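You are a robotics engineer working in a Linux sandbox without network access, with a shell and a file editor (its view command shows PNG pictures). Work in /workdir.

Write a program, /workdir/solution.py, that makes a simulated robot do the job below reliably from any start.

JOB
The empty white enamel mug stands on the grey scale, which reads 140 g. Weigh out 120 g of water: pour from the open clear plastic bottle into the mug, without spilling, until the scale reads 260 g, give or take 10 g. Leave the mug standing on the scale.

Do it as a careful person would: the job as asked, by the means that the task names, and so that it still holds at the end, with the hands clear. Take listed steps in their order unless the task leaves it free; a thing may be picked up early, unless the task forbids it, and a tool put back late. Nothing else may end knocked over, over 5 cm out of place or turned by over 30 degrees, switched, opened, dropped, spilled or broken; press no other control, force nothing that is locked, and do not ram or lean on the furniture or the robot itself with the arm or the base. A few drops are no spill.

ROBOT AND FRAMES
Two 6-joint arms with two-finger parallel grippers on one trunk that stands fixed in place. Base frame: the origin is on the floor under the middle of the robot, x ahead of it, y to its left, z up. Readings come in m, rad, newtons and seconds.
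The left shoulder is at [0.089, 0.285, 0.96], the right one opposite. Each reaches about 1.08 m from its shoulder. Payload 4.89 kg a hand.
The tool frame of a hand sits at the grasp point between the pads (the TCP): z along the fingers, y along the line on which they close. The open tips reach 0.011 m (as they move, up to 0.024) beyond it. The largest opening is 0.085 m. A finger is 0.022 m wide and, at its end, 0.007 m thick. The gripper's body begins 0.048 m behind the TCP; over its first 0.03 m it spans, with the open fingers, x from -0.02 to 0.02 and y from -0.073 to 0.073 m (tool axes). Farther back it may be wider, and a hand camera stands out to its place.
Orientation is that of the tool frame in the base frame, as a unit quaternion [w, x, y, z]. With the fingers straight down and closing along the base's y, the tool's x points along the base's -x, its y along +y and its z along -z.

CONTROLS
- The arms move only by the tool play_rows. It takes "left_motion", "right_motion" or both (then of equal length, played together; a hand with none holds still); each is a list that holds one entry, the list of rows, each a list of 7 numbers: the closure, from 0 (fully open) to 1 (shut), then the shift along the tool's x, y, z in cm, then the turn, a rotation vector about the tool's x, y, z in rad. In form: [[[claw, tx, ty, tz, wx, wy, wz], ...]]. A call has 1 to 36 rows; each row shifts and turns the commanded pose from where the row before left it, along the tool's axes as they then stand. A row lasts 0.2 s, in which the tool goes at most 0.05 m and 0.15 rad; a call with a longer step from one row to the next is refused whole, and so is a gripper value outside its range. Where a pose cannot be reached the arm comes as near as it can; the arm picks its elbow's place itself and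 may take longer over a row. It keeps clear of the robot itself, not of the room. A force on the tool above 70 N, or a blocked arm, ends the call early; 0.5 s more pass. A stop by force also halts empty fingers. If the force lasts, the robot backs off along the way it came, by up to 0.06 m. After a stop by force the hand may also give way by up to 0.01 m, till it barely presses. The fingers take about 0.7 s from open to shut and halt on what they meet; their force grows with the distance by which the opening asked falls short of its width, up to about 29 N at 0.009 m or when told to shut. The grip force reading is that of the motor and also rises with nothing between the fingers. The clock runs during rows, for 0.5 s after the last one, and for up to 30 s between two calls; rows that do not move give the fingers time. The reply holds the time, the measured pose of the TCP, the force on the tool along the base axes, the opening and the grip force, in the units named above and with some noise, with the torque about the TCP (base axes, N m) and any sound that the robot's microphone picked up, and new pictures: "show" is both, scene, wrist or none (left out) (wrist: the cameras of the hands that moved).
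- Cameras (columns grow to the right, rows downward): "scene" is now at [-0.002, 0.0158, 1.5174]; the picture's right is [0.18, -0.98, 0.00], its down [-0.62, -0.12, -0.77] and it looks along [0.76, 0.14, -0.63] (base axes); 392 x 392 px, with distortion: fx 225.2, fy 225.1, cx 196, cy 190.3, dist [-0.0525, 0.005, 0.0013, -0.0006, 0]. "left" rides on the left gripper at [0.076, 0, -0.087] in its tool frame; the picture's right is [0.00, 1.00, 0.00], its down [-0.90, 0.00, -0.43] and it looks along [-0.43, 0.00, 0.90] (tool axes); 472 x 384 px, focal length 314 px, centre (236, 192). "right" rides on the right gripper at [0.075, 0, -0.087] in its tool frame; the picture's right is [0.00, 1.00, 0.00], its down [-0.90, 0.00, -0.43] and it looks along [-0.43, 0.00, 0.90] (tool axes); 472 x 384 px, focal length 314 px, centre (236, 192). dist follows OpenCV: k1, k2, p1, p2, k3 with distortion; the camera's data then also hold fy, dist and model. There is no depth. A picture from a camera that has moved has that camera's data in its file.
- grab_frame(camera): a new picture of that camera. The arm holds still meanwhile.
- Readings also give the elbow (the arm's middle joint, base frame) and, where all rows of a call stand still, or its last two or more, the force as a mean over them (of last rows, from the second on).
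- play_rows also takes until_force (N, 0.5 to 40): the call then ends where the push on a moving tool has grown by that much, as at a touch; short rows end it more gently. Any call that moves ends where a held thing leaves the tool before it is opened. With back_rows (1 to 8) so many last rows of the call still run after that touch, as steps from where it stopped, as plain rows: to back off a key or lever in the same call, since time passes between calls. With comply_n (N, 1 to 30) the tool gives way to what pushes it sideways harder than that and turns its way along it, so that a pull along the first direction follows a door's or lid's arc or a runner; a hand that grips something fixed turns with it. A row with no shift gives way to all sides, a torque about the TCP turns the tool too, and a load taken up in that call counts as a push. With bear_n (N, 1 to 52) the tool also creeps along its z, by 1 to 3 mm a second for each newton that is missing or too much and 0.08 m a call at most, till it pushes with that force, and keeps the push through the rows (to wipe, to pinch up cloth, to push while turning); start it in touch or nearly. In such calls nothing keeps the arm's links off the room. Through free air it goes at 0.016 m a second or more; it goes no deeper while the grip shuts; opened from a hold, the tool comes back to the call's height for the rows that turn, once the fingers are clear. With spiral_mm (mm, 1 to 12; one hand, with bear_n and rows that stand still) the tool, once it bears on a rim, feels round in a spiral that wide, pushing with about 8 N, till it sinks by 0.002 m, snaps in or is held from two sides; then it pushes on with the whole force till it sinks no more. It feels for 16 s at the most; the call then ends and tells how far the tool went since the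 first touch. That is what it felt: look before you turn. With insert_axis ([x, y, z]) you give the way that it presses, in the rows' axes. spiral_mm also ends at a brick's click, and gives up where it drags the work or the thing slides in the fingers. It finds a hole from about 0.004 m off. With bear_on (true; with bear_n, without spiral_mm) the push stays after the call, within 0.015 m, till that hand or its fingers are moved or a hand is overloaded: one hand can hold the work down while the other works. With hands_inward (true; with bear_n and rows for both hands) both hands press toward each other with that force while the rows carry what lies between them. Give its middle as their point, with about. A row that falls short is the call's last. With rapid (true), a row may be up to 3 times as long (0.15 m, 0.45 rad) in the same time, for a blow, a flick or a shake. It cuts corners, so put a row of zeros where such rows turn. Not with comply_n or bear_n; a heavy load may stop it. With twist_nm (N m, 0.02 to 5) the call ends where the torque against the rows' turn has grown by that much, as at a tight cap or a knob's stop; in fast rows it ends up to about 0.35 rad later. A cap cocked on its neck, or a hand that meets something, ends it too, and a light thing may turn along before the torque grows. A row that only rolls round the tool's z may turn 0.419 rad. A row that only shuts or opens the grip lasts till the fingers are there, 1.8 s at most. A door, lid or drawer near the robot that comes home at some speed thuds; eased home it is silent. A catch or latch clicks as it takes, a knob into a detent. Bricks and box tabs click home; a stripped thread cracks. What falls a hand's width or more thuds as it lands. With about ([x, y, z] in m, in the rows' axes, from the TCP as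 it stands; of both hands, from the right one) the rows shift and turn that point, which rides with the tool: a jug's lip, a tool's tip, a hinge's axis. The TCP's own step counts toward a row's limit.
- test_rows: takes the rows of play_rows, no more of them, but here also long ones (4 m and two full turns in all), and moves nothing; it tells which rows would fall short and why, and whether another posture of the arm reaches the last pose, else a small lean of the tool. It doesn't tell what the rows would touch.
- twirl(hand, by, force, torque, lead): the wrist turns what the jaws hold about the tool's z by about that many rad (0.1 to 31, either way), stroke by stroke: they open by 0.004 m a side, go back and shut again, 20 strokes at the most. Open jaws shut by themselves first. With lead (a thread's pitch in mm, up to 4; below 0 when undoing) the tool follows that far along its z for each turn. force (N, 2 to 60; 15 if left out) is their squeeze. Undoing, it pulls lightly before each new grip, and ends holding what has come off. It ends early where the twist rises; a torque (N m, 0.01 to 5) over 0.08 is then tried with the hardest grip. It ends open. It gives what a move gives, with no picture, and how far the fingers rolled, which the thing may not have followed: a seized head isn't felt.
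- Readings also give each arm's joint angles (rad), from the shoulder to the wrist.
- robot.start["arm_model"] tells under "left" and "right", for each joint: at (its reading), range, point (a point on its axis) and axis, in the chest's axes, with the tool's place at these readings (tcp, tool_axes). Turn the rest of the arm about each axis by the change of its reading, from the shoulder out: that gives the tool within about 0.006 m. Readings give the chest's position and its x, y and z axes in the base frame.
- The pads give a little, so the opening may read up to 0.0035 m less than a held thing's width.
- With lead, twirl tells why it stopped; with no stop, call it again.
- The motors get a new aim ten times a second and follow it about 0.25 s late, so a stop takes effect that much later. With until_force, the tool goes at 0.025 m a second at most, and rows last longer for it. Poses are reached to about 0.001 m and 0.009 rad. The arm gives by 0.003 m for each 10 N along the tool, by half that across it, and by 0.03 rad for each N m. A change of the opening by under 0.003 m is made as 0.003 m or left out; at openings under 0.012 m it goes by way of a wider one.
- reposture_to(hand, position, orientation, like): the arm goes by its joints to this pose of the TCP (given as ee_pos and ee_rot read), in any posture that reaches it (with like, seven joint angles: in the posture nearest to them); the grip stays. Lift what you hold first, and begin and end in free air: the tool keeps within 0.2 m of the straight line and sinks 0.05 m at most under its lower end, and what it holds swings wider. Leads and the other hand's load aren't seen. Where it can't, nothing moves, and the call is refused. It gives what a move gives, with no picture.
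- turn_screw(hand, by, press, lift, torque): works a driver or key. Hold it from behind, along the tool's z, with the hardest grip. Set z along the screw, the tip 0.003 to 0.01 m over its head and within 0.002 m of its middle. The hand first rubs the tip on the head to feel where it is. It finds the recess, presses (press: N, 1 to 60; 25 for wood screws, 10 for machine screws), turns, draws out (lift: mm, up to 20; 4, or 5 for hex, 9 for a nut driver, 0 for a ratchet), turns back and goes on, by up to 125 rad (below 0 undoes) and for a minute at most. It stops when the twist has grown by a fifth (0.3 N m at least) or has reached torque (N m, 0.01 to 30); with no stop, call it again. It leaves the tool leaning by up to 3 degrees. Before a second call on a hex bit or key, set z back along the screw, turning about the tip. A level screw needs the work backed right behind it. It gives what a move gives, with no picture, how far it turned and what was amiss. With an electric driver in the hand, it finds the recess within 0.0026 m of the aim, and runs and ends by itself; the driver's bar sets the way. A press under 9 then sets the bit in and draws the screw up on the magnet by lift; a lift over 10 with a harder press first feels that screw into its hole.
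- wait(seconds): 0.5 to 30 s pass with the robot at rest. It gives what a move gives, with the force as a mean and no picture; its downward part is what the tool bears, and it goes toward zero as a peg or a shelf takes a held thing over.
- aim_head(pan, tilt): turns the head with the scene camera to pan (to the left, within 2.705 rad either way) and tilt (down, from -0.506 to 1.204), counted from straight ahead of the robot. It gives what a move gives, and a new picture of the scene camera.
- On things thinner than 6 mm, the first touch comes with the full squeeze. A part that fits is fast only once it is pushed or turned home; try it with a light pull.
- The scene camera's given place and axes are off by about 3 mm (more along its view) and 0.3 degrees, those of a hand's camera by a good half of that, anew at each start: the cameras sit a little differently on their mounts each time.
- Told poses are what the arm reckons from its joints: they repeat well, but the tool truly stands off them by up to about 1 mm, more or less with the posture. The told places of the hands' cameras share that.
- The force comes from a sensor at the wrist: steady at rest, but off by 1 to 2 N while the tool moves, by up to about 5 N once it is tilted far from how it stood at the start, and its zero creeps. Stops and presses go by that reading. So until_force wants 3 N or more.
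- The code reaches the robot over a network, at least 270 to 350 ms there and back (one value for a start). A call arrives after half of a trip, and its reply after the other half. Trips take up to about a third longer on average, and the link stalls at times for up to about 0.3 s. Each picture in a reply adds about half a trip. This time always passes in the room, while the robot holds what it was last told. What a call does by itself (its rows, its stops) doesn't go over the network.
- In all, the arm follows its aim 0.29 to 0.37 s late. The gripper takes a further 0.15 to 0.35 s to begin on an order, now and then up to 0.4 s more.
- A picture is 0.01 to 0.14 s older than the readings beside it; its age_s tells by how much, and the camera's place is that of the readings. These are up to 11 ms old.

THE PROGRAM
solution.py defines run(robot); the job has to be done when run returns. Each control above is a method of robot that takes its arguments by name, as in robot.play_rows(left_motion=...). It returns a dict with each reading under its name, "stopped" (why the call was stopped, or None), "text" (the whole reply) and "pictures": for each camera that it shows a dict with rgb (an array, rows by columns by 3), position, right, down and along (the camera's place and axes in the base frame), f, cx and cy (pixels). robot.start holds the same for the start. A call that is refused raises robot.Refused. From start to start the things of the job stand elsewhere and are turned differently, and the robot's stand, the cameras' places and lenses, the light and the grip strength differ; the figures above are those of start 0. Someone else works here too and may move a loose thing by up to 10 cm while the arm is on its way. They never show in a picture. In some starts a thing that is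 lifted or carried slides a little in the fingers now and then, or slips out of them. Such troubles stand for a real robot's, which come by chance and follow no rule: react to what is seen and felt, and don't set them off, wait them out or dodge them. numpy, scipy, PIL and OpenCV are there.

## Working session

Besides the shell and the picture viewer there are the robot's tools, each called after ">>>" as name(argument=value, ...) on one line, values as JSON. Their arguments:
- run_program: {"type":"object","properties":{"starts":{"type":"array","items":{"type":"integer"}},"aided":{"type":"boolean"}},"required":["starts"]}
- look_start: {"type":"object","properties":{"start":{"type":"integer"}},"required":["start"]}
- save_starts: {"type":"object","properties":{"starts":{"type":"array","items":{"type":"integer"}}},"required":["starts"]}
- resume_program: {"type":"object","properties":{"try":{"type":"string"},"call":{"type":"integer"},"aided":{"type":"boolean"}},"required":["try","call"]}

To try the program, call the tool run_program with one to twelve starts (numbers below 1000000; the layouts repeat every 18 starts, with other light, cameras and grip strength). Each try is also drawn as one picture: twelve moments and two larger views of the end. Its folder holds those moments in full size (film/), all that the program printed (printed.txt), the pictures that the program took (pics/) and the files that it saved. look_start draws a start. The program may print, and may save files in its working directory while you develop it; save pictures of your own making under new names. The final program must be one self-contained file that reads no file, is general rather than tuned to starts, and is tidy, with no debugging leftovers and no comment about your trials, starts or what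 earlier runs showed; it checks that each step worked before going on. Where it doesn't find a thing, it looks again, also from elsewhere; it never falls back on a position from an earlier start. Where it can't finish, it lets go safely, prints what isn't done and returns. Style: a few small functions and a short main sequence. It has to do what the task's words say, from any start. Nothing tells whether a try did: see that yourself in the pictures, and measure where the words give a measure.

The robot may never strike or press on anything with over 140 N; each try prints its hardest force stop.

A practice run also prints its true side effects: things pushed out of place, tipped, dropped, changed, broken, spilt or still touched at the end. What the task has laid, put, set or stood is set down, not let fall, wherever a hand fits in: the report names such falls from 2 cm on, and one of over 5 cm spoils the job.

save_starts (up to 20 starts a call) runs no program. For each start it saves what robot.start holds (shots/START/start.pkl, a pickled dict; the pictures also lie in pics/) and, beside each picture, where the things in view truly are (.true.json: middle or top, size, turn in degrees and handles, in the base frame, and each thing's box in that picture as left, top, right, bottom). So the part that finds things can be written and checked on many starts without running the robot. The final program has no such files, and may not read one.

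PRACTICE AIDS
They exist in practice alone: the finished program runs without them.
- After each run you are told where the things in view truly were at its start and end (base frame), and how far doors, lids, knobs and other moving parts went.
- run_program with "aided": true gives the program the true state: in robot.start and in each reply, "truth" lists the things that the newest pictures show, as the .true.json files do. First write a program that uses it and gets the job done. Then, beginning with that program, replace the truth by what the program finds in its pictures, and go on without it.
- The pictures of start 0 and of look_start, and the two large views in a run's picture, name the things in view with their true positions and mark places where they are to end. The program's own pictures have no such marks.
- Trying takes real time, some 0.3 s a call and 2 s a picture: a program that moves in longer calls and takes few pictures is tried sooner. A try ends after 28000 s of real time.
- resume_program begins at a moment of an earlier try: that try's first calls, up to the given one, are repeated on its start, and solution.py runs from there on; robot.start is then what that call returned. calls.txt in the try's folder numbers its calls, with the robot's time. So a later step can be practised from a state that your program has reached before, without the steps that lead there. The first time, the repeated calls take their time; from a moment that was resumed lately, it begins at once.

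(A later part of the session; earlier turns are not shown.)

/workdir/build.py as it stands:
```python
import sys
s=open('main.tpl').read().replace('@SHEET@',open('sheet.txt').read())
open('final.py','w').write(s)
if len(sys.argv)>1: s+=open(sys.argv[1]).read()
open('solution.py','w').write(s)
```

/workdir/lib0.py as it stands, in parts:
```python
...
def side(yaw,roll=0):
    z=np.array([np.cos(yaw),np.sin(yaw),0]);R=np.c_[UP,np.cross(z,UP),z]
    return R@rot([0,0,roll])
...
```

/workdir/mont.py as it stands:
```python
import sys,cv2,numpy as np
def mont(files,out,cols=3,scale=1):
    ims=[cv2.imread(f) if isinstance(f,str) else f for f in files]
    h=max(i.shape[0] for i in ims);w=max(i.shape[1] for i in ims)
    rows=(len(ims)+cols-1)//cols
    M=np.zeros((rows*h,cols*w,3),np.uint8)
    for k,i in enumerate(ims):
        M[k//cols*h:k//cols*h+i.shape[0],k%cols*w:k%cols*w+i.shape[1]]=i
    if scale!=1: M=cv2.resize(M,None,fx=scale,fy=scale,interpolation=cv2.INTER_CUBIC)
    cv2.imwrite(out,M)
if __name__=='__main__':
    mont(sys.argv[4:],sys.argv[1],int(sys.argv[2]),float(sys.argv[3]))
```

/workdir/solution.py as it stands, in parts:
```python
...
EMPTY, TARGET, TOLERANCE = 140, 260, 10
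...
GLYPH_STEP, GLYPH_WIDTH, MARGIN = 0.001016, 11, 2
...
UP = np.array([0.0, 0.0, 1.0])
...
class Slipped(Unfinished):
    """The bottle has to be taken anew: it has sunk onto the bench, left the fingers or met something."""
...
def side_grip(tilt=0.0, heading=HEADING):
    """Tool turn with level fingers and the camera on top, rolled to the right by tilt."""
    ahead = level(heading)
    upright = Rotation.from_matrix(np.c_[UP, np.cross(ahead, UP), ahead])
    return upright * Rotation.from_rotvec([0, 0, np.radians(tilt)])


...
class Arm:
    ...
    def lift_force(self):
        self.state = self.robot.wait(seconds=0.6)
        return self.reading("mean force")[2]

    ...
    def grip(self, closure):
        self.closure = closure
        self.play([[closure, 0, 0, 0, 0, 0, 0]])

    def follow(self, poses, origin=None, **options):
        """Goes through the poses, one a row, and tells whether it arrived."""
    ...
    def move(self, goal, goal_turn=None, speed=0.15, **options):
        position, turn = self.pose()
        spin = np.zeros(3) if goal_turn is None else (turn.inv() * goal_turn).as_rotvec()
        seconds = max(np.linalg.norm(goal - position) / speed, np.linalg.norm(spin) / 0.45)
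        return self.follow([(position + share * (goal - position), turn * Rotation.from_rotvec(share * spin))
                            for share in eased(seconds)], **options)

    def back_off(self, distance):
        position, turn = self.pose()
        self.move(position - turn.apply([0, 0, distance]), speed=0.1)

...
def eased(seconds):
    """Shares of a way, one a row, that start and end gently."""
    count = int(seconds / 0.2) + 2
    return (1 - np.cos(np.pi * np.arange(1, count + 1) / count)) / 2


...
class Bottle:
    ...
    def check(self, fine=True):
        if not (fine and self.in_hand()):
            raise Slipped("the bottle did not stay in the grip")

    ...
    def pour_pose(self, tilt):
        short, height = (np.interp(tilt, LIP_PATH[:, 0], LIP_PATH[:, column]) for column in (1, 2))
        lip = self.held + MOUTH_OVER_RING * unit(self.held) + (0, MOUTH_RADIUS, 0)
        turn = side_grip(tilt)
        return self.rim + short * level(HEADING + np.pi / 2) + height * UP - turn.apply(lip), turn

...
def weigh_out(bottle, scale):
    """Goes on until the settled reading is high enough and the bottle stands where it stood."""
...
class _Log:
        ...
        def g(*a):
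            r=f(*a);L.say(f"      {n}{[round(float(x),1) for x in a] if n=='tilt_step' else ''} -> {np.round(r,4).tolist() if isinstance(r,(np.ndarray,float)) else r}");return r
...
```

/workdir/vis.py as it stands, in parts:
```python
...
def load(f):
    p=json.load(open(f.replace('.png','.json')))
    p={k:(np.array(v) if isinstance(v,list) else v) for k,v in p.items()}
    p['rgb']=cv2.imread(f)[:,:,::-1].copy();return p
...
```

```bash
cd /workdir && python3 - <<'E'
s=open('main.tpl').read()
def rep(a,b):
    global s
    assert s.count(a)==1,a
    s=s.replace(a,b)
rep('wanted = min(missing + 10, 42)','wanted = min(1.4 * missing, missing + 10, 42)')
rep('''        weigh_out(bottle, scale)
        if scale.grams > TARGET''','''        weigh_out(bottle, scale)
        scale.arm.back_off(0.1)
        if scale.grams > TARGET''')
rep('''            arrived = self.arm.follow([self.pour_pose(self.tilt + share * change) for share in eased(abs(change) / rate)])
''','''            tilts = self.tilt + change * eased(abs(change) / rate)
            arrived = self.arm.follow([self.pour_pose(between) for between in tilts])
''')
open('main.tpl','w').write(s)
E
python3 build.py && python3 -c "import solution" && awk 'length>120{print FILENAME":"FNR": "length}' solution.py; wc -l solution.py; sed -n 1,62p solution.py | cut -c1-130; sed -n '/^# -* moving/,$p' solution.py
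```

```text
solution.py:39: 121
solution.py:40: 121
solution.py:41: 121
solution.py:42: 121
solution.py:43: 121
solution.py:44: 121
solution.py:45: 121
solution.py:46: 121
solution.py:47: 121
solution.py:48: 121
solution.py:49: 121
solution.py:50: 121
solution.py:51: 121
solution.py:52: 121
solution.py:53: 121
solution.py:54: 121
solution.py:55: 121
solution.py:56: 121
solution.py:57: 121
solution.py:58: 121
596 solution.py
"""Weigh out water: pour from the bottle into the mug until the scale reads the target.

The left hand takes the bottle from the side and rolls it about its lip. The right
hand's camera watches the scale's display, the mug's blue rim and the bottle's yellow
neck ring. Lengths are in metres, tilts in degrees, weights in grams.
"""
from itertools import cycle

import cv2
import numpy as np
from scipy.ndimage import map_coordinates
from scipy.optimize import minimize
from scipy.spatial.transform import Rotation

EMPTY, TARGET, TOLERANCE = 140, 260, 10
ENOUGH = TARGET - TOLERANCE + 3

# Sizes of the things.
RIM_RADIUS, RIM_OVER_SCALE, RIM_OVER_BENCH = 0.0432, 0.079, 0.097
RING_RADIUS, RING_OVER_BENCH = 0.0158, 0.199
MOUTH_RADIUS, MOUTH_OVER_RING = 0.011, 0.014

# The grasp: its heading, and heights of the hand relative to the neck ring and to the grasp.
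HEADING = -0.25
RING_OVER_GRASP, HOVER, LIFT, MAX_SLIDE = 0.112, 0.042, 0.045, 0.02
SIDE_POSTURE = [0.0, 0.1, 0.0, 2.4, 1.0, -1.57, 0.0]

# The lip's way as the bottle tilts: tilt, distance short of the mug's middle, height over its rim.
LIP_PATH = np.array([(0, 0.120, 0.160), (15, 0.090, 0.158), (30, 0.060, 0.142), (45, 0.030, 0.112),
                     (55, 0.012, 0.085), (67, 0.010, 0.050), (76, 0.010, 0.031), (85, 0.010, 0.023)])
DRY_TILT, MAX_TILT = 60.0, 98.0

# Places for the right camera while pouring, and what it aims at, from the middle of the rim.
WATCH_PLACES = [(-0.15, -0.07, 0.22), (-0.20, -0.05, 0.21), (-0.14, -0.11, 0.23)]
WATCH_TARGET = (-0.025, 0.015, 0.005)

# The display's type, 0 to 9 and g: ink from . (none) to 9 (full), GLYPH_STEP a character.
GLYPH_SHEET = """
.........................................................................................................................
..1467741.....15672.....1357642....1566642.......16762..376677676....257753..15766676662..2567753....1467741.............
.169889961...379983....168889983..379889973......59992..4998878861..48999993.17999999982.379767984..279889971............
.3883.2794..4876883....598312696.16973.3796.....389982..4972..1....189523797..122111597115972..697115972.3895............
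.5961..596..4523883...15751..49711563...596....1787882..4971.......4971...21........683.17951..49711795...597...256521662
1795...4971.1..2883..........4971.......596....5933882..5961121....695.............5961.16961..596.1884...4882.4998787993
1794...4882....3883.........2795.....124773...386.2882..588889861.178536764.......3882...278523773.1785...488327971.28983
1794...3882....3883........27972....268862...1782.3982..698767996..788788995.....1695.....3898984..16973.268833994...5983
1794...3882....3893.......37973.....1578852..494..3982.14541..598317873115981....3982....278524784..38998788834982...3883
1794...4872....3883......37862.........159612872.13883........2894.796...3883...16961...1795...4872..2566447824982...2883
1695...4971....3893.....48851.....11....387359988889987.......2785.695...2884...2893....2893...3884.......38714982...3883
15861..596.....3883....2785......2774...4873467767899752564...3883.5971..3882...4982....2894...3883.353...596.3884...5883
.288513883..12148951211688411222117973126961......3882.17984237971.2885116971...6971....17962..5972.598435884.16972138883
..5899985...599999999517999999984.379988874.......3992..279999973...48988983...17961.....389877984..279999851..3799875882
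...35653....365555555415555555642..1356642........2562...1366641.....256652....14641......1457642....146752.....1353.2882
...............................................................................................................1.....3872
..............................................................................................................17871..696.
...............................................................................................................389878872.
................................................................................................................136653...
.........................................................................................................................
"""
GLYPH_STEP, GLYPH_WIDTH, MARGIN = 0.001016, 11, 2
GLYPHS = np.hsplit(np.float32([list(row) for row in GLYPH_SHEET.replace(".", "0").split()]) / 9, 11)

# ---------------------------------------------------------------- moving

class Arm:
    def __init__(self, robot, side):
        self.robot, self.side, self.state, self.closure = robot, side, robot.start, 0.0

    def reading(self, name):
        return self.state[f"{self.side}_{name}"]

    def pose(self):
        return np.array(self.reading("ee_pos")), Rotation.from_quat(np.roll(self.reading("ee_rot"), -1))

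    def look(self):
        return self.robot.grab_frame(camera=self.side)["pictures"][self.side]

    def lift_force(self):
        self.state = self.robot.wait(seconds=0.6)
        return self.reading("mean force")[2]

    def play(self, rows, **options):
        """Plays rows of any number, and tells whether they ran without a stop."""
        for first in range(0, len(rows), 36):
            motion = {f"{self.side}_motion": [np.array(rows[first:first + 36], float).tolist()]}
            self.state = self.robot.play_rows(**motion, show="none", **options)
            if self.state["stopped"]:
                return False
        return True

    def grip(self, closure):
        self.closure = closure
        self.play([[closure, 0, 0, 0, 0, 0, 0]])

    def follow(self, poses, origin=None, **options):
        """Goes through the poses, one a row, and tells whether it arrived."""
        position, turn = origin or self.pose()
        rows = []
        for next_position, next_turn in poses:
            shift = 100 * turn.inv().apply(next_position - position)
            rows.append([self.closure, *shift, *(turn.inv() * next_turn).as_rotvec()])
            position, turn = next_position, next_turn
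        return self.play(rows, **options) and np.linalg.norm(self.pose()[0] - position) < 0.008

    def move(self, goal, goal_turn=None, speed=0.15, **options):
        position, turn = self.pose()
        spin = np.zeros(3) if goal_turn is None else (turn.inv() * goal_turn).as_rotvec()
        seconds = max(np.linalg.norm(goal - position) / speed, np.linalg.norm(spin) / 0.45)
        return self.follow([(position + share * (goal - position), turn * Rotation.from_rotvec(share * spin))
                            for share in eased(seconds)], **options)

    def back_off(self, distance):
        position, turn = self.pose()
        self.move(position - turn.apply([0, 0, distance]), speed=0.1)

    def reposture(self, goal, turn, like):
        try:
            self.state = self.robot.reposture_to(
                hand=self.side, position=goal, orientation=np.roll(turn.as_quat(), 1).tolist(), like=like)
        except self.robot.Refused:
            return False
        return not self.state["stopped"]


def eased(seconds):
    """Shares of a way, one a row, that start and end gently."""
    count = int(seconds / 0.2) + 2
    return (1 - np.cos(np.pi * np.arange(1, count + 1) / count)) / 2


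# ---------------------------------------------------------------- the scale, watched by the right hand

class Scale:
    def __init__(self, arm):
        self.arm, self.grams, self.places = arm, EMPTY, cycle(WATCH_PLACES)
        self.rim = self.display = self.picture = None

    def find(self):
        """Looks over the bench for the mug, then from close by."""
        for x, y in ((0.70, -0.20), (0.68, -0.40), (0.74, -0.05), (0.55, -0.20)):
            self.arm.move(*camera_pose(np.array([x, y, 1.15]), [x + 0.18, y, 0.75]))
            self.rim = find_rim(self.arm.look(), 0.80, 0.10)
            if self.rim is not None and self.watch():
                return
        raise Unfinished("the mug and the scale's display were not found")

    def watch(self):
        """Moves the camera on to a place where it can measure the rim and read the display; tells whether it can."""
        for _ in WATCH_PLACES:
            aim = self.rim
            self.arm.move(*camera_pose(aim + next(self.places), aim + WATCH_TARGET))
            picture = self.arm.look()
            rim = find_rim(picture, aim[2], 0.025)
            if rim is not None:
                self.rim, self.display = rim, find_display(picture, rim, self.grams)
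                if np.linalg.norm(rim - aim) < 0.03 and self.in_view():
                    return True
        return False

    def in_view(self):
        """Takes a new picture, and tells whether it shows the weight and the mug in its place."""
        for _ in range(0 if self.display is None else 2):
            self.picture = self.arm.look()
            grams = read_display(self.picture, self.display, self.grams)
            if grams is not None:
                self.grams = grams
                return rim_seen(blue_lines(self.picture), self.picture, self.rim) > 0.35
        return False

    def weigh(self):
        if not (self.in_view() or self.watch()):
            raise Unfinished("the mug and the scale's display can no longer be seen")
        return self.grams


# ---------------------------------------------------------------- the bottle, handled by the left hand

class Bottle:
    def __init__(self, arm, bench):
        self.arm, self.ring_height = arm, bench + RING_OVER_BENCH
        self.home = None        # where its neck ring stood at first
        self.held = None        # its neck ring in the tool's frame
        self.unloaded = None    # the upward force reading without its weight
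        self.rim = None         # the rim that it is poured over
        self.tilt = 0.0

    def standing_ring(self):
        return find_standing_ring(self.arm.look(), self.ring_height)

    def hover(self, ring, gap):
        """Hand position from which the camera sees the ring, with the bottle gap ahead of the grasp point."""
        return np.r_[ring[:2], self.ring_height - RING_OVER_GRASP + HOVER] - gap * level(HEADING)

    def turn_hand_level(self):
        for place in ([0.52, 0.25, 1.00], [0.50, 0.35, 1.08], [0.58, 0.30, 1.15]):
            if self.arm.reposture(place, side_grip(), SIDE_POSTURE):
                return
        raise Unfinished("the left hand could not be turned for a grasp from the side")

    def search(self):
        """Scans the bench from its front, with the camera level with the neck ring."""
        for y, heading in ((0.25, -0.1), (0.25, -0.55), (0.30, 0.35), (0.12, -0.2), (0.42, -0.2)):
            self.arm.move(self.hover([0.52, y], 0.0), side_grip(heading=heading))
            ring = self.standing_ring()
            if ring is not None:
                return ring
        raise Unfinished("no upright bottle was found")

    def approach(self):
        """Brings the open fingers round the bottle in stages, with a new look after each."""
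        gaps, stage, ring = (0.22, 0.16, 0.11, 0.06, 0.0), 0, None
        for _ in range(25):
            ring = self.search() if ring is None else ring
            arrived = self.arm.move(self.hover(ring, gaps[stage]), side_grip(), speed=0.1 if stage else 0.15)
            aim, ring = ring, self.standing_ring()
            if ring is None or not arrived or np.linalg.norm((ring - aim)[:2]) > 0.006 + gaps[stage] ** 2:
                self.arm.back_off(max(0.0, 0.15 - gaps[stage]))
                stage = 0
            elif gaps[stage] > 0:
                stage += 1
            else:
                return ring
        raise Unfinished("the bottle could not be reached")

    def in_hand(self):
        return self.arm.closure > 0 and 0.048 < self.arm.reading("opening") < 0.072

    def check(self, fine=True):
        if not (fine and self.in_hand()):
            raise Slipped("the bottle did not stay in the grip")

    def hangs(self):
        """Whether the hand feels the bottle's weight and does not see it standing between the fingers."""
        ring = self.standing_ring()
        sunk = ring is not None and np.linalg.norm((ring - self.arm.pose()[0])[:2]) < 0.04
        return not sunk and self.arm.lift_force() < self.unloaded - 1.2

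    def carry(self, goal, speed=0.08):
        """Carries the upright bottle in stretches, with a check after each."""
        start = self.arm.pose()[0]
        for share in np.linspace(0, 1, int(np.linalg.norm(goal - start) / 0.12) + 2)[1:]:
            self.check(self.arm.move(start + share * (goal - start), side_grip(), speed) and self.hangs())

    def pick_up(self):
        ring = self.approach()
        self.home = ring if self.home is None else self.home
        self.held = np.array([RING_OVER_GRASP, 0.0, 0.0])
        self.arm.move(ring - UP * RING_OVER_GRASP, side_grip(), speed=0.08)
        self.unloaded = self.arm.lift_force()
        self.arm.grip(1.0)
        self.check()
        self.carry(self.arm.pose()[0] + UP * LIFT, speed=0.05)

    def pour_pose(self, tilt):
        short, height = (np.interp(tilt, LIP_PATH[:, 0], LIP_PATH[:, column]) for column in (1, 2))
        lip = self.held + MOUTH_OVER_RING * unit(self.held) + (0, MOUTH_RADIUS, 0)
        turn = side_grip(tilt)
        return self.rim + short * level(HEADING + np.pi / 2) + height * UP - turn.apply(lip), turn

    def bring_to(self, rim):
        self.rim = rim
        self.carry(self.pour_pose(0.0)[0])

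    def tip(self, tilt, rate=20.0):
        """Rolls the bottle along the lip's path, a slight change in a single row; tells whether it arrived."""
        change = tilt - self.tilt
        if abs(change) <= 3:
            arrived = self.arm.follow([self.pour_pose(tilt)], origin=self.pour_pose(self.tilt))
        else:
            tilts = self.tilt + change * eased(abs(change) / rate)
            arrived = self.arm.follow([self.pour_pose(between) for between in tilts])
        self.tilt = tilt if arrived else np.degrees((side_grip().inv() * self.arm.pose()[1]).magnitude())
        return arrived

    def track(self, picture):
        """Keeps the lip in place if the bottle shifts in the fingers, and tells whether it still sits well."""
        held = find_held_ring(picture, self.arm.pose(), self.held)
        if held is None:
            return False
        sits_well = np.linalg.norm(held - (RING_OVER_GRASP, 0, 0)) < MAX_SLIDE
        if np.linalg.norm(held - self.held) > 0.005 and (sits_well or self.tilt <= DRY_TILT):
            self.held = held
            self.check(self.arm.move(*self.pour_pose(self.tilt), speed=0.02))
        return sits_well

    def carry_home(self):
        self.check(self.hangs())
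        self.carry(self.home - side_grip().apply(self.held) + UP * LIFT)

    def lower(self):
        """Sinks till the bench has stopped the hand twice at the same height."""
        floor, last = np.r_[self.arm.pose()[0][:2], self.ring_height - RING_OVER_GRASP - 0.02], np.inf
        for _ in range(6):
            self.arm.move(floor, speed=0.05, until_force=5)
            if last - self.arm.pose()[0][2] < 0.002:
                return
            last = self.arm.pose()[0][2]

    def set_down(self):
        """Stands the bottle where the hand is, if it still has it, lets go and draws back."""
        if self.tilt:
            self.tip(0.0)
        if self.in_hand():
            self.lower()
        self.arm.grip(0.0)
        self.arm.back_off(0.10)
        self.arm.move(self.hover(self.arm.pose()[0], 0.05), side_grip())

    def is_home(self):
        ring = self.standing_ring()
        return ring is not None and np.linalg.norm((ring - self.home)[:2]) < 0.04


# ---------------------------------------------------------------- the job

def tilt_step(tilt, missing, gained):
    """Degrees to tilt further, given the grams still missing and those gained in the last step."""
    grams_per_degree = np.interp(tilt, (55, 64, 70, 76, 82), (1, 3, 6, 14, 22))
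    still_to_run = 7.5 * max(gained, 0) ** (2 / 3) - gained
    wanted = min(1.4 * missing, missing + 10, 42)
    return float(np.clip(0.5 * (wanted - still_to_run) / grams_per_degree, 0.0, 3.0))


def pour(bottle, scale):
    """Tilts step by step until the weight is there, or until the camera no longer vouches for the pour."""
    bottle.bring_to(scale.rim)
    bottle.check(bottle.tip(DRY_TILT))
    before = scale.grams
    for _ in range(120):
        if bottle.tilt > MAX_TILT or not scale.in_view():
            break
        gained, before = scale.grams - before, scale.grams
        on_its_way = min(0.7 * gained, 5)
        if scale.grams + on_its_way >= TARGET - 3 or not bottle.track(scale.picture):
            break
        bottle.check(bottle.tip(bottle.tilt + tilt_step(bottle.tilt, TARGET - scale.grams, gained)))
    bottle.check(bottle.tip(DRY_TILT))
    bottle.check(bottle.tip(0.0))


def use_bottle(bottle, scale):
    """Takes the bottle, pours what is missing and carries it back; whatever happens, it is set down."""
    try:
        bottle.pick_up()
        if (scale.in_view() or scale.watch()) and scale.grams < ENOUGH:
            pour(bottle, scale)
            if not scale.in_view() or scale.grams < ENOUGH:
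                scale.watch()
        bottle.carry_home()
    except Slipped:
        pass
    finally:
        if bottle.arm.closure:
            bottle.set_down()


def weigh_out(bottle, scale):
    """Goes on until the settled reading is high enough and the bottle stands where it stood."""
    for _ in range(8):
        use_bottle(bottle, scale)
        if scale.weigh() >= ENOUGH and bottle.is_home():
            return
    raise Unfinished(f"the scale reads only {scale.grams} g" if scale.grams < ENOUGH
                     else "the bottle is not back in its place")


def run(robot):
    try:
        scale = Scale(Arm(robot, "right"))
        scale.find()
        bottle = Bottle(Arm(robot, "left"), scale.rim[2] - RIM_OVER_BENCH)
        bottle.turn_hand_level()
        weigh_out(bottle, scale)
        scale.arm.back_off(0.1)
        if scale.grams > TARGET + TOLERANCE:
            raise Unfinished(f"the mug got too much water, the scale reads {scale.grams} g")
        print(f"Done: the scale reads {scale.grams} g.")
    except (Unfinished, robot.Refused) as problem:
        print("Not done:", problem)
```

```bash
cd /workdir && python3 - <<'E'
s=open('main.tpl').read()
def rep(a,b):
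    global s
    assert s.count(a)==1,a
    s=s.replace(a,b)
rep('ENOUGH = TARGET - TOLERANCE + 3','ENOUGH = TARGET - TOLERANCE + 3    # a settled reading under this is topped up')
rep('''# The grasp: its heading, and heights of the hand relative to the neck ring and to the grasp.
HEADING = -0.25
RING_OVER_GRASP, HOVER, LIFT, MAX_SLIDE = 0.112, 0.042, 0.045, 0.02
''','''# The grasp from the side.
HEADING = -0.25               # direction of the fingers, in rad from straight ahead
RING_OVER_GRASP = 0.112
HOVER, LIFT = 0.042, 0.045    # heights of the hand over the grasp, to see the ring and to carry
MAX_SLIDE = 0.02              # a bottle that has shifted farther in the fingers is taken anew
''')
rep("# The display's type, 0 to 9 and g: ink from . (none) to 9 (full), GLYPH_STEP a character.",
    "# The display's type, 0 to 9 and g. Each character is a square of GLYPH_STEP, with ink from . (none) to 9 (full).")
rep('''        self.home = ring if self.home is None else self.home
        self.held = np.array([RING_OVER_GRASP, 0.0, 0.0])
        self.arm.move(ring - UP * RING_OVER_GRASP, side_grip(), speed=0.08)
        self.unloaded = self.arm.lift_force()
        self.arm.grip(1.0)
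        self.check()
''','''        arrived = self.arm.move(ring - UP * RING_OVER_GRASP, side_grip(), speed=0.08)
        self.unloaded = self.arm.lift_force()
        self.arm.grip(1.0)
        self.check(arrived)
        self.home = ring if self.home is None else self.home
        self.held, self.tilt = np.array([RING_OVER_GRASP, 0.0, 0.0]), 0.0
''')
rep('def check(self, fine=True):','def check(self, fine):')
rep('''    """Degrees to tilt further, given the grams still missing and those gained in the last step."""
''','''    """Degrees to tilt further, given the grams still missing and those gained in the last step.

    The water runs over the lip as over a weir, so the last gain tells how much is still to run at this tilt.
    """
''')
rep('''    except Slipped:
        pass
''','''    except Slipped as trouble:
        print(f"Setting the bottle down to take it anew: {trouble}.")
''')
rep('raise Slipped("the bottle did not stay in the grip")','raise Slipped("it slipped in the fingers, or the hand was stopped")')
open('main.tpl','w').write(s)
E
python3 build.py && python3 -c "import solution" && python3 -m pyflakes solution.py 2>/dev/null; grep -c "_Log\|pickle\|open(" solution.py; md5sum solution.py
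```

```text
0
871fed701b5cd581cc5caa953b6525ca  solution.py
```

>>> run_program(starts=[1000,1037,1074,1111,1148,1185,1222,1259,1296,1333,1370,1407])

```text
start 1000: the program ran to its end; ended at 64 s after 43 calls; force stops 0; side effects: water bottle tipped; spilled 157 ml or g; something was spilt; picture: runs/010_start1000/film.png
truly, at the start (base frame, m): water bottle middle [0.793, 0.151, 0.816], turned 35.0 degrees; enamel mug middle [0.883, -0.18, 0.768], turned -90.0 degrees
truly, at the end (base frame, m): water bottle middle [0.957, 0.158, 0.748], turned -26.0 degrees; enamel mug middle [0.883, -0.18, 0.768], turned -90.0 degrees; scrap scale tare button middle [0.779, -0.22, 0.729], slid to -0.0 (shut 0.0, open 0.002); scrap scale middle [0.865, -0.165, 0.719], turned -90.0 degrees; finished copper bundle middle [0.85, -0.36, 0.737], turned -105.0 degrees; copper bin middle [0.87, -0.355, 0.752], turned -90.0 degrees; finished copper bundle middle [0.935, -0.35, 0.737], turned -80.0 degrees; copper lead snip middle [0.801, 0.001, 0.712], turned -70.0 degrees; copper wire ball middle [0.771, 0.587, 0.728], turned -62.0 degrees; long bolt middle [0.866, 0.037, 0.714], turned 132.0 degrees; copper lead snip middle [0.771, 0.082, 0.712], turned 0.0 degrees; lid middle [0.85, 0.28, 0.716], turned -90.0 degrees; pliers handle middle [1.119, -0.112, 0.721], turned to 0.0 degrees (shut 0.0, open 32.0); plastic bin middle [0.87, -0.525, 0.752], turned -90.0 degrees; combination pliers middle [1.165, -0.122, 0.72], turned -138.0 degrees; plain winding frame middle [0.85, 0.681, 0.791], turned -53.0 degrees
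truly, parts that move: scrap scale tare button slides from 0 (shut) to 2 (open) mm: -0 at the start, -0 to -0 on the way, -0 at the end; pliers handle turns from 0 (shut) to 32 (open) degrees: 0 at the start, 0 to 0 on the way, 0 at the end
Setting the bottle down to take it anew: it slipped in the fingers, or the hand was stopped.
Not done: no upright bottle was found

start 1037: the program ran to its end; ended at 138 s after 114 calls; force stops 0; side effects: none; picture: runs/010_start1037/film.png
truly, at the start (base frame, m): water bottle middle [0.876, 0.322, 0.816], turned -154.0 degrees; enamel mug middle [0.933, -0.23, 0.768], turned -90.0 degrees
truly, at the end (base frame, m): water bottle middle [0.877, 0.322, 0.816], turned -154.0 degrees; enamel mug middle [0.933, -0.23, 0.768], turned -90.0 degrees; copper wire ball middle [0.821, 0.537, 0.728], turned -62.0 degrees; lid middle [0.9, 0.23, 0.716], turned -90.0 degrees; scrap scale tare button middle [0.829, -0.27, 0.729], slid to -0.0 (shut 0.0, open 0.002); plain winding frame middle [0.9, 0.631, 0.791], turned -53.0 degrees; scrap scale middle [0.915, -0.215, 0.719], turned -90.0 degrees; copper lead snip middle [0.821, 0.032, 0.712], turned 0.0 degrees; finished copper bundle middle [0.9, -0.41, 0.737], turned -105.0 degrees; nearly stripped stator middle [0.933, 0.656, 0.791], turned -53.0 degrees; copper bin middle [0.92, -0.405, 0.752], turned -90.0 degrees; finished copper bundle middle [0.985, -0.4, 0.737], turned -80.0 degrees; copper lead snip middle [0.851, -0.049, 0.712], turned -70.0 degrees; terminal winding frame middle [0.966, 0.68, 0.792], turned -53.0 degrees; long flat screwdriver middle [1.096, 0.32, 0.726], turned 85.0 degrees; long bolt middle [0.916, -0.013, 0.714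], turned 132.0 degrees
truly, parts that move: scrap scale tare button slides from 0 (shut) to 2 (open) mm: -0 at the start, -0 to -0 on the way, -0 at the end; pliers handle turns from 0 (shut) to 32 (open) degrees: 0 at the start, 0 to 0 on the way, 0 at the end
Done: the scale reads 263 g.

start 1074: the program ran to its end; ended at 174 s after 126 calls; force stops 0; side effects: none; picture: runs/010_start1074/film.png
truly, at the start (base frame, m): water bottle middle [1.008, 0.052, 0.816], turned -137.0 degrees; enamel mug middle [0.883, -0.23, 0.768], turned -90.0 degrees; copper lead snip middle [0.771, 0.032, 0.712], turned 0.0 degrees
truly, at the end (base frame, m): water bottle middle [1.014, 0.052, 0.816], turned -141.0 degrees; enamel mug middle [0.883, -0.23, 0.768], turned -90.0 degrees; long bolt middle [0.866, -0.012, 0.714], turned 132.0 degrees; copper lead snip middle [0.771, 0.032, 0.712], turned 0.0 degrees; copper lead snip middle [0.801, -0.049, 0.712], turned -70.0 degrees; long flat screwdriver middle [1.046, 0.32, 0.726], turned 85.0 degrees; scrap scale tare button middle [0.779, -0.27, 0.729], slid to -0.0 (shut 0.0, open 0.002); scrap scale middle [0.865, -0.215, 0.719], turned -90.0 degrees; spring clip middle [1.163, 0.208, 0.726], turned -60.0 degrees; finished copper bundle middle [0.85, -0.41, 0.737], turned -105.0 degrees; copper bin middle [0.87, -0.405, 0.752], turned -90.0 degrees; pliers handle middle [1.119, -0.162, 0.721], turned to 0.0 degrees (shut 0.0, open 32.0); finished copper bundle middle [0.935, -0.4, 0.737], turned -80.0 degrees; combination pliers middle [1.165, -0.172, 0.72], turned -138.0 degrees
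truly, parts that move: scrap scale tare button slides from 0 (shut) to 2 (open) mm: -0 at the start, -0 to -0 on the way, -0 at the end; pliers handle turns from 0 (shut) to 32 (open) degrees: 0 at the start, 0 to 0 on the way, 0 at the end
Setting the bottle down to take it anew: it slipped in the fingers, or the hand was stopped.
Done: the scale reads 257 g.

start 1111: the program ran to its end; ended at 120 s after 95 calls; force stops 0; side effects: none; picture: runs/010_start1111/film.png
truly, at the start (base frame, m): water bottle middle [0.978, 0.121, 0.816], turned 53.0 degrees; enamel mug middle [0.883, -0.18, 0.768], turned -90.0 degrees
truly, at the end (base frame, m): water bottle middle [0.974, 0.122, 0.816], turned 53.0 degrees; enamel mug middle [0.883, -0.18, 0.768], turned -90.0 degrees; copper lead snip middle [0.771, 0.082, 0.712], turned 0.0 degrees; lid middle [0.85, 0.28, 0.716], turned -90.0 degrees; long bolt middle [0.866, 0.038, 0.714], turned 132.0 degrees; copper lead snip middle [0.801, 0.001, 0.712], turned -70.0 degrees; long flat screwdriver middle [1.046, 0.37, 0.726], turned 85.0 degrees; scrap scale tare button middle [0.779, -0.22, 0.729], slid to -0.0 (shut 0.0, open 0.002); scrap scale middle [0.865, -0.165, 0.719], turned -90.0 degrees; finished copper bundle middle [0.85, -0.36, 0.737], turned -105.0 degrees; copper bin middle [0.87, -0.355, 0.752], turned -90.0 degrees; spring clip middle [1.163, 0.258, 0.726], turned -60.0 degrees; finished copper bundle middle [0.935, -0.35, 0.737], turned -80.0 degrees; pliers handle middle [1.119, -0.112, 0.721], turned to 0.0 degrees (shut 0.0, open 32.0); copper wire ball middle [0.771, 0.587, 0.728], turned -62.0 degrees
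truly, parts that move: scrap scale tare button slides from 0 (shut) to 2 (open) mm: -0 at the start, -0 to -0 on the way, -0 at the end; pliers handle turns from 0 (shut) to 32 (open) degrees: 0 at the start, 0 to 0 on the way, 0 at the end
Done: the scale reads 258 g.

start 1148: the program ran to its end; ended at 132 s after 98 calls; force stops 0; side effects: none; picture: runs/010_start1148/film.png
truly, at the start (base frame, m): water bottle middle [1.002, 0.045, 0.816], turned 106.0 degrees; enamel mug middle [0.833, -0.23, 0.768], turned -90.0 degrees; scrap scale tare button middle [0.729, -0.27, 0.729], slid to -0.0 (shut 0.0, open 0.002); copper lead snip middle [0.721, 0.032, 0.712], turned 0.0 degrees; lid middle [0.8, 0.23, 0.716], turned -90.0 degrees; finished copper bundle middle [0.8, -0.41, 0.737], turned -105.0 degrees; copper bin middle [0.82, -0.405, 0.752], turned -90.0 degrees; scrap scale middle [0.815, -0.215, 0.719], turned -90.0 degrees; copper lead snip middle [0.751, -0.049, 0.712], turned -70.0 degrees; finished copper bundle middle [0.885, -0.4, 0.737], turned -80.0 degrees; long bolt middle [0.816, -0.012, 0.714], turned 132.0 degrees
truly, at the end (base frame, m): water bottle middle [1.001, 0.044, 0.816], turned 105.0 degrees; enamel mug middle [0.833, -0.23, 0.768], turned -90.0 degrees; long bolt middle [0.816, -0.012, 0.714], turned 132.0 degrees; copper lead snip middle [0.721, 0.032, 0.712], turned 0.0 degrees; lid middle [0.8, 0.23, 0.716], turned -90.0 degrees; copper lead snip middle [0.751, -0.049, 0.712], turned -70.0 degrees; long flat screwdriver middle [0.996, 0.32, 0.726], turned 85.0 degrees; spring clip middle [1.113, 0.208, 0.726], turned -60.0 degrees; scrap scale middle [0.815, -0.215, 0.719], turned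 -90.0 degrees; scrap scale tare button middle [0.729, -0.27, 0.729], slid to -0.0 (shut 0.0, open 0.002); pliers handle middle [1.069, -0.162, 0.721], turned to 0.0 degrees (shut 0.0, open 32.0); finished copper bundle middle [0.8, -0.41, 0.737], turned -105.0 degrees; copper bin middle [0.82, -0.405, 0.752], turned -90.0 degrees; finished copper bundle middle [0.885, -0.4, 0.737], turned -80.0 degrees; combination pliers middle [1.115, -0.172, 0.72], turned -138.0 degrees
truly, parts that move: scrap scale tare button slides from 0 (shut) to 2 (open) mm: -0 at the start, -0 to -0 on the way, -0 at the end; pliers handle turns from 0 (shut) to 32 (open) degrees: 0 at the start, 0 to 0 on the way, 0 at the end
Done: the scale reads 259 g.

start 1185: the program ran to its end; ended at 144 s after 110 calls; force stops 0; side effects: none; picture: runs/010_start1185/film.png
truly, at the start (base frame, m): water bottle middle [0.881, 0.297, 0.816], turned 5.0 degrees; enamel mug middle [0.883, -0.23, 0.768], turned -90.0 degrees; scrap scale tare button middle [0.779, -0.27, 0.729], slid to -0.0 (shut 0.0, open 0.002); copper wire ball middle [0.771, 0.537, 0.728], turned -62.0 degrees; lid middle [0.85, 0.23, 0.716], turned -90.0 degrees; scrap scale middle [0.865, -0.215, 0.719], turned -90.0 degrees; finished copper bundle middle [0.85, -0.41, 0.737], turned -105.0 degrees; copper bin middle [0.87, -0.405, 0.752], turned -90.0 degrees; copper lead snip middle [0.801, -0.049, 0.712], turned -70.0 degrees; plain winding frame middle [0.85, 0.631, 0.791], turned -53.0 degrees; copper wire middle [0.907, 0.593, 0.771]; nearly stripped stator middle [0.883, 0.656, 0.791], turned -53.0 degrees
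truly, at the end (base frame, m): water bottle middle [0.882, 0.297, 0.816], turned 5.0 degrees; enamel mug middle [0.883, -0.23, 0.768], turned -90.0 degrees; lid middle [0.85, 0.23, 0.716], turned -90.0 degrees; copper wire ball middle [0.771, 0.537, 0.728], turned -62.0 degrees; scrap scale tare button middle [0.779, -0.27, 0.729], slid to -0.0 (shut 0.0, open 0.002); copper lead snip middle [0.771, 0.032, 0.712], turned 0.0 degrees; long flat screwdriver middle [1.046, 0.32, 0.726], turned 85.0 degrees; scrap scale middle [0.865, -0.215, 0.719], turned -90.0 degrees; finished copper bundle middle [0.85, -0.41, 0.737], turned -105.0 degrees; copper bin middle [0.87, -0.405, 0.752], turned -90.0 degrees; finished copper bundle middle [0.935, -0.4, 0.737], turned -80.0 degrees; copper lead snip middle [0.801, -0.049, 0.712], turned -70.0 degrees; long bolt middle [0.866, -0.012, 0.714], turned 132.0 degrees
truly, parts that move: scrap scale tare button slides from 0 (shut) to 2 (open) mm: -0 at the start, -0 to -0 on the way, -0 at the end; pliers handle turns from 0 (shut) to 32 (open) degrees: 0 at the start, 0 to 0 on the way, 0 at the end
Done: the scale reads 257 g.

start 1222: the program ran to its end; ended at 121 s after 96 calls; force stops 0; side effects: none; picture: runs/010_start1222/film.png
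truly, at the start (base frame, m): water bottle middle [0.912, 0.113, 0.816], turned -167.0 degrees; enamel mug middle [0.883, -0.23, 0.768], turned -90.0 degrees
truly, at the end (base frame, m): water bottle middle [0.912, 0.112, 0.816], turned -170.0 degrees; enamel mug middle [0.883, -0.23, 0.768], turned -90.0 degrees; lid middle [0.85, 0.23, 0.716], turned -90.0 degrees; copper lead snip middle [0.771, 0.032, 0.712], turned 0.0 degrees; long bolt middle [0.866, -0.012, 0.714], turned 132.0 degrees; copper lead snip middle [0.801, -0.049, 0.712], turned -70.0 degrees; long flat screwdriver middle [1.046, 0.32, 0.726], turned 85.0 degrees; scrap scale tare button middle [0.779, -0.27, 0.729], slid to -0.0 (shut 0.0, open 0.002); scrap scale middle [0.865, -0.215, 0.719], turned -90.0 degrees; finished copper bundle middle [0.85, -0.41, 0.737], turned -105.0 degrees; copper bin middle [0.87, -0.405, 0.752], turned -90.0 degrees; finished copper bundle middle [0.935, -0.4, 0.737], turned -80.0 degrees; spring clip middle [1.163, 0.208, 0.726], turned -60.0 degrees
truly, parts that move: scrap scale tare button slides from 0 (shut) to 2 (open) mm: -0 at the start, -0 to -0 on the way, -0 at the end; pliers handle turns from 0 (shut) to 32 (open) degrees: 0 at the start, 0 to 0 on the way, 0 at the end
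Done: the scale reads 258 g.

start 1259: the program ran to its end; ended at 125 s after 98 calls; force stops 0; side effects: none; picture: runs/010_start1259/film.png
truly, at the start (base frame, m): water bottle middle [1.018, 0.07, 0.816], turned -147.0 degrees; enamel mug middle [0.883, -0.23, 0.768], turned -90.0 degrees
truly, at the end (base frame, m): water bottle middle [1.025, 0.068, 0.816], turned -149.0 degrees; enamel mug middle [0.883, -0.23, 0.768], turned -90.0 degrees; long bolt middle [0.866, -0.012, 0.714], turned 132.0 degrees; lid middle [0.85, 0.23, 0.716], turned -90.0 degrees; copper lead snip middle [0.771, 0.032, 0.712], turned 0.0 degrees; copper lead snip middle [0.801, -0.049, 0.712], turned -70.0 degrees; long flat screwdriver middle [1.046, 0.32, 0.726], turned 85.0 degrees; spring clip middle [1.163, 0.208, 0.726], turned -60.0 degrees; scrap scale tare button middle [0.779, -0.27, 0.729], slid to -0.0 (shut 0.0, open 0.002); scrap scale middle [0.865, -0.215, 0.719], turned -90.0 degrees; finished copper bundle middle [0.85, -0.41, 0.737], turned -105.0 degrees; copper bin middle [0.87, -0.405, 0.752], turned -90.0 degrees; pliers handle middle [1.119, -0.162, 0.721], turned to 0.0 degrees (shut 0.0, open 32.0); finished copper bundle middle [0.935, -0.4, 0.737], turned -80.0 degrees; combination pliers middle [1.165, -0.172, 0.72], turned -138.0 degrees
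truly, parts that move: scrap scale tare button slides from 0 (shut) to 2 (open) mm: -0 at the start, -0 to -0 on the way, -0 at the end; pliers handle turns from 0 (shut) to 32 (open) degrees: 0 at the start, 0 to 0 on the way, 0 at the end
Done: the scale reads 257 g.

start 1296: the program ran to its end; ended at 135 s after 107 calls; force stops 0; side effects: none; picture: runs/010_start1296/film.png
truly, at the start (base frame, m): water bottle middle [0.886, 0.397, 0.816], turned -147.0 degrees; enamel mug middle [0.833, -0.13, 0.768], turned -90.0 degrees; scrap scale tare button middle [0.729, -0.17, 0.729], slid to -0.0 (shut 0.0, open 0.002); lid middle [0.8, 0.33, 0.716], turned -90.0 degrees
truly, at the end (base frame, m): water bottle middle [0.895, 0.396, 0.816], turned -149.0 degrees; enamel mug middle [0.833, -0.13, 0.768], turned -90.0 degrees; lid middle [0.8, 0.33, 0.716], turned -90.0 degrees; long flat screwdriver middle [0.996, 0.42, 0.726], turned 85.0 degrees; plain winding frame middle [0.8, 0.731, 0.791], turned -53.0 degrees; scrap scale tare button middle [0.729, -0.17, 0.729], slid to -0.0 (shut 0.0, open 0.002); copper lead snip middle [0.721, 0.132, 0.712], turned 0.0 degrees; nearly stripped stator middle [0.833, 0.756, 0.791], turned -53.0 degrees; scrap scale middle [0.815, -0.115, 0.719], turned -90.0 degrees; finished copper bundle middle [0.8, -0.31, 0.737], turned -105.0 degrees; copper bin middle [0.82, -0.305, 0.752], turned -90.0 degrees; terminal winding frame middle [0.866, 0.78, 0.792], turned -53.0 degrees; long bolt middle [0.816, 0.088, 0.714], turned 132.0 degrees; finished copper bundle middle [0.885, -0.3, 0.737], turned -80.0 degrees; copper lead snip middle [0.751, 0.051, 0.712], turned -70.0 degrees; spring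 clip middle [1.113, 0.308, 0.726], turned -60.0 degrees
truly, parts that move: scrap scale tare button slides from 0 (shut) to 2 (open) mm: -0 at the start, -0 to -0 on the way, -0 at the end; pliers handle turns from 0 (shut) to 32 (open) degrees: 0 at the start, 0 to 0 on the way, 0 at the end
Done: the scale reads 258 g.

start 1333: the program ran to its end; ended at 169 s after 129 calls; force stops 0; side effects: none; picture: runs/010_start1333/film.png
truly, at the start (base frame, m): water bottle middle [0.825, 0.303, 0.816], turned 145.0 degrees; enamel mug middle [0.883, -0.23, 0.768], turned -90.0 degrees; copper wire ball middle [0.771, 0.537, 0.728], turned -62.0 degrees
truly, at the end (base frame, m): water bottle middle [0.827, 0.302, 0.816], turned 150.0 degrees; enamel mug middle [0.883, -0.23, 0.768], turned -90.0 degrees; lid middle [0.85, 0.23, 0.716], turned -90.0 degrees; scrap scale tare button middle [0.779, -0.27, 0.729], slid to -0.0 (shut 0.0, open 0.002); scrap scale middle [0.865, -0.215, 0.719], turned -90.0 degrees; copper lead snip middle [0.771, 0.032, 0.712], turned 0.0 degrees; finished copper bundle middle [0.85, -0.41, 0.737], turned -105.0 degrees; copper bin middle [0.87, -0.405, 0.752], turned -90.0 degrees; finished copper bundle middle [0.935, -0.4, 0.737], turned -80.0 degrees; copper lead snip middle [0.801, -0.049, 0.712], turned -70.0 degrees; long flat screwdriver middle [1.046, 0.32, 0.726], turned 85.0 degrees; long bolt middle [0.866, -0.012, 0.714], turned 132.0 degrees
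truly, parts that move: scrap scale tare button slides from 0 (shut) to 2 (open) mm: -0 at the start, -0 to -0 on the way, -0 at the end; pliers handle turns from 0 (shut) to 32 (open) degrees: 0 at the start, 0 to 0 on the way, 0 at the end
Setting the bottle down to take it anew: it slipped in the fingers, or the hand was stopped.
Done: the scale reads 258 g.

start 1370: the program ran to its end; ended at 144 s after 105 calls; force stops 0; side effects: none; picture: runs/010_start1370/film.png
truly, at the start (base frame, m): water bottle middle [0.974, 0.357, 0.816], turned 177.0 degrees; enamel mug middle [0.933, -0.18, 0.768], turned -90.0 degrees
truly, at the end (base frame, m): water bottle middle [0.983, 0.356, 0.816], turned -179.0 degrees; enamel mug middle [0.933, -0.18, 0.768], turned -90.0 degrees; lid middle [0.9, 0.28, 0.716], turned -90.0 degrees; copper wire ball middle [0.821, 0.587, 0.728], turned -62.0 degrees; long flat screwdriver middle [1.096, 0.37, 0.726], turned 85.0 degrees; plain winding frame middle [0.9, 0.681, 0.791], turned -53.0 degrees; scrap scale tare button middle [0.829, -0.22, 0.729], slid to -0.0 (shut 0.0, open 0.002); nearly stripped stator middle [0.933, 0.706, 0.791], turned -53.0 degrees; copper lead snip middle [0.821, 0.082, 0.712], turned 0.0 degrees; scrap scale middle [0.915, -0.165, 0.719], turned -90.0 degrees; terminal winding frame middle [0.966, 0.73, 0.792], turned -53.0 degrees; finished copper bundle middle [0.9, -0.36, 0.737], turned -105.0 degrees; copper bin middle [0.92, -0.355, 0.752], turned -90.0 degrees; finished copper bundle middle [0.985, -0.35, 0.737], turned -80.0 degrees; long bolt middle [0.916, 0.037, 0.714], turned 132.0 degrees; copper lead snip middle [0.851, 0.001, 0.712], turned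 -70.0 degrees
truly, parts that move: scrap scale tare button slides from 0 (shut) to 2 (open) mm: -0 at the start, -0 to -0 on the way, -0 at the end; pliers handle turns from 0 (shut) to 32 (open) degrees: 0 at the start, 0 to 0 on the way, 0 at the end
Done: the scale reads 257 g.

start 1407: the program ran to its end; ended at 137 s after 102 calls; force stops 0; side effects: none; picture: runs/010_start1407/film.png
truly, at the start (base frame, m): water bottle middle [0.994, 0.225, 0.816], turned -70.0 degrees; enamel mug middle [0.933, -0.23, 0.768], turned -90.0 degrees
truly, at the end (base frame, m): water bottle middle [0.985, 0.225, 0.816], turned -71.0 degrees; enamel mug middle [0.933, -0.23, 0.768], turned -90.0 degrees; lid middle [0.9, 0.23, 0.716], turned -90.0 degrees; copper lead snip middle [0.821, 0.032, 0.712], turned 0.0 degrees; long flat screwdriver middle [1.096, 0.32, 0.726], turned 85.0 degrees; long bolt middle [0.916, -0.013, 0.714], turned 132.0 degrees; scrap scale tare button middle [0.829, -0.27, 0.729], slid to -0.0 (shut 0.0, open 0.002); copper lead snip middle [0.851, -0.049, 0.712], turned -70.0 degrees; scrap scale middle [0.915, -0.215, 0.719], turned -90.0 degrees; finished copper bundle middle [0.9, -0.41, 0.737], turned -105.0 degrees; copper bin middle [0.92, -0.405, 0.752], turned -90.0 degrees; finished copper bundle middle [0.985, -0.4, 0.737], turned -80.0 degrees; spring clip middle [1.213, 0.208, 0.726], turned -60.0 degrees
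truly, parts that move: scrap scale tare button slides from 0 (shut) to 2 (open) mm: -0 at the start, -0 to -0 on the way, -0 at the end; pliers handle turns from 0 (shut) to 32 (open) degrees: 0 at the start, 0 to 0 on the way, 0 at the end
Done: the scale reads 260 g.
```

View /workdir/runs/010_start1000/film.png

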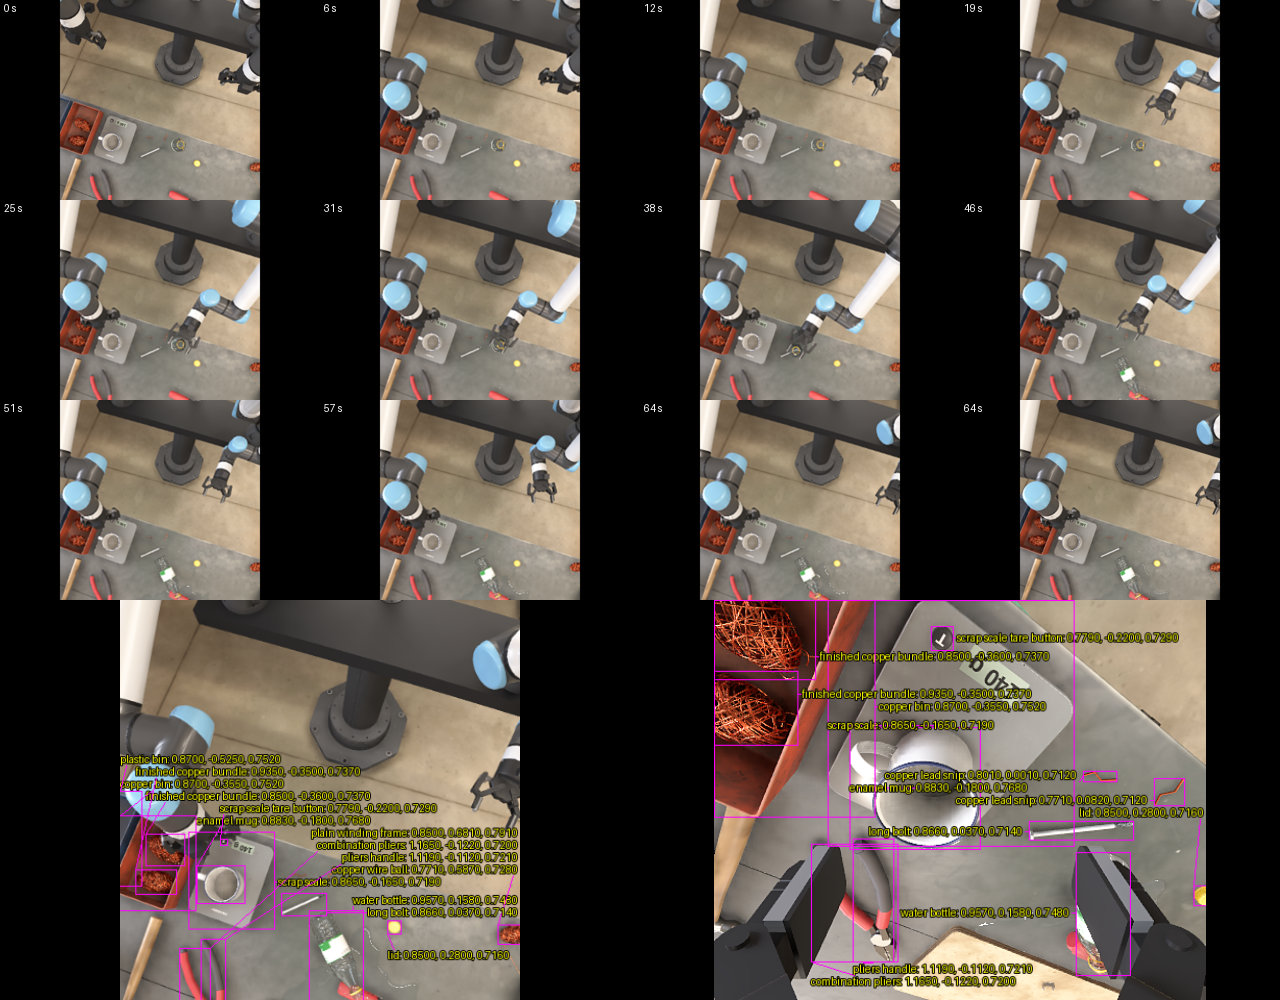

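```bash
cd /workdir && cut -c1-200 runs/010_start1000/calls.txt | sed -n 5,45p; ls runs/010_start1000/pics | grep png | tr '\n' ' '
```

```text
5 7.4 s grab_frame
6 11.7 s reposture_to
7 14.0 s play_rows
8 14.3 s grab_frame
9 16.4 s play_rows
10 16.7 s grab_frame
11 18.5 s play_rows
12 18.8 s grab_frame
13 20.6 s play_rows
14 20.9 s grab_frame
15 22.8 s play_rows
16 23.1 s grab_frame
17 25.1 s play_rows
18 25.4 s grab_frame
19 27.3 s play_rows
20 28.6 s wait
21 31.0 s play_rows
22 33.7 s play_rows
23 34.0 s grab_frame
24 35.5 s wait
25 35.8 s grab_frame
26 38.5 s play_rows
27 38.8 s grab_frame
28 40.4 s play_rows
29 41.7 s play_rows
30 43.5 s play_rows
31 45.7 s play_rows
32 47.2 s play_rows
33 47.5 s grab_frame
34 50.6 s play_rows
35 50.9 s grab_frame
36 53.3 s play_rows
37 53.6 s grab_frame
38 56.9 s play_rows
39 57.2 s grab_frame
40 59.8 s play_rows
41 60.1 s grab_frame
42 63.6 s play_rows
43 63.9 s grab_frame
000_left.png 000_right.png 000_scene.png 002_right.png 005_right.png 006_right.png 010_left.png 012_left.png 015_left.png 017_left.png 019_left.png 022_left.png 028_left.png 030_right.png 033_left.png 040_right.png 042_left.png 045_left.png 048_left.png 050_left.png 053_left.png 
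```

```bash
cd /workdir && python3 - <<'E'
from mont import mont
d='runs/010_start1000/pics/'
mont([d+'022_left.png',d+'028_left.png',d+'033_left.png',d+'030_right.png'],'v/f1000.png',2,1.0)
import json
for n in ('022','028','033'):
    j=json.load(open(d+n+'_left.json'));print(n,j.get('position'))
E
ls runs/010_start1000/film runs/010_start1000
```

```text
022 [0.7189, 0.1711, 0.9116]
028 [0.7138, 0.1728, 0.9133]
033 [0.7734, 0.0767, 0.9134]
runs/010_start1000:
calls.txt
film
film.png
pics
printed.txt
solution.py

runs/010_start1000/film:
00_0s.png
01_6s.png
02_12s.png
03_19s.png
04_25s.png
05_31s.png
06_38s.png
07_46s.png
08_51s.png
09_57s.png
10_64s.png
11_64s.png
```

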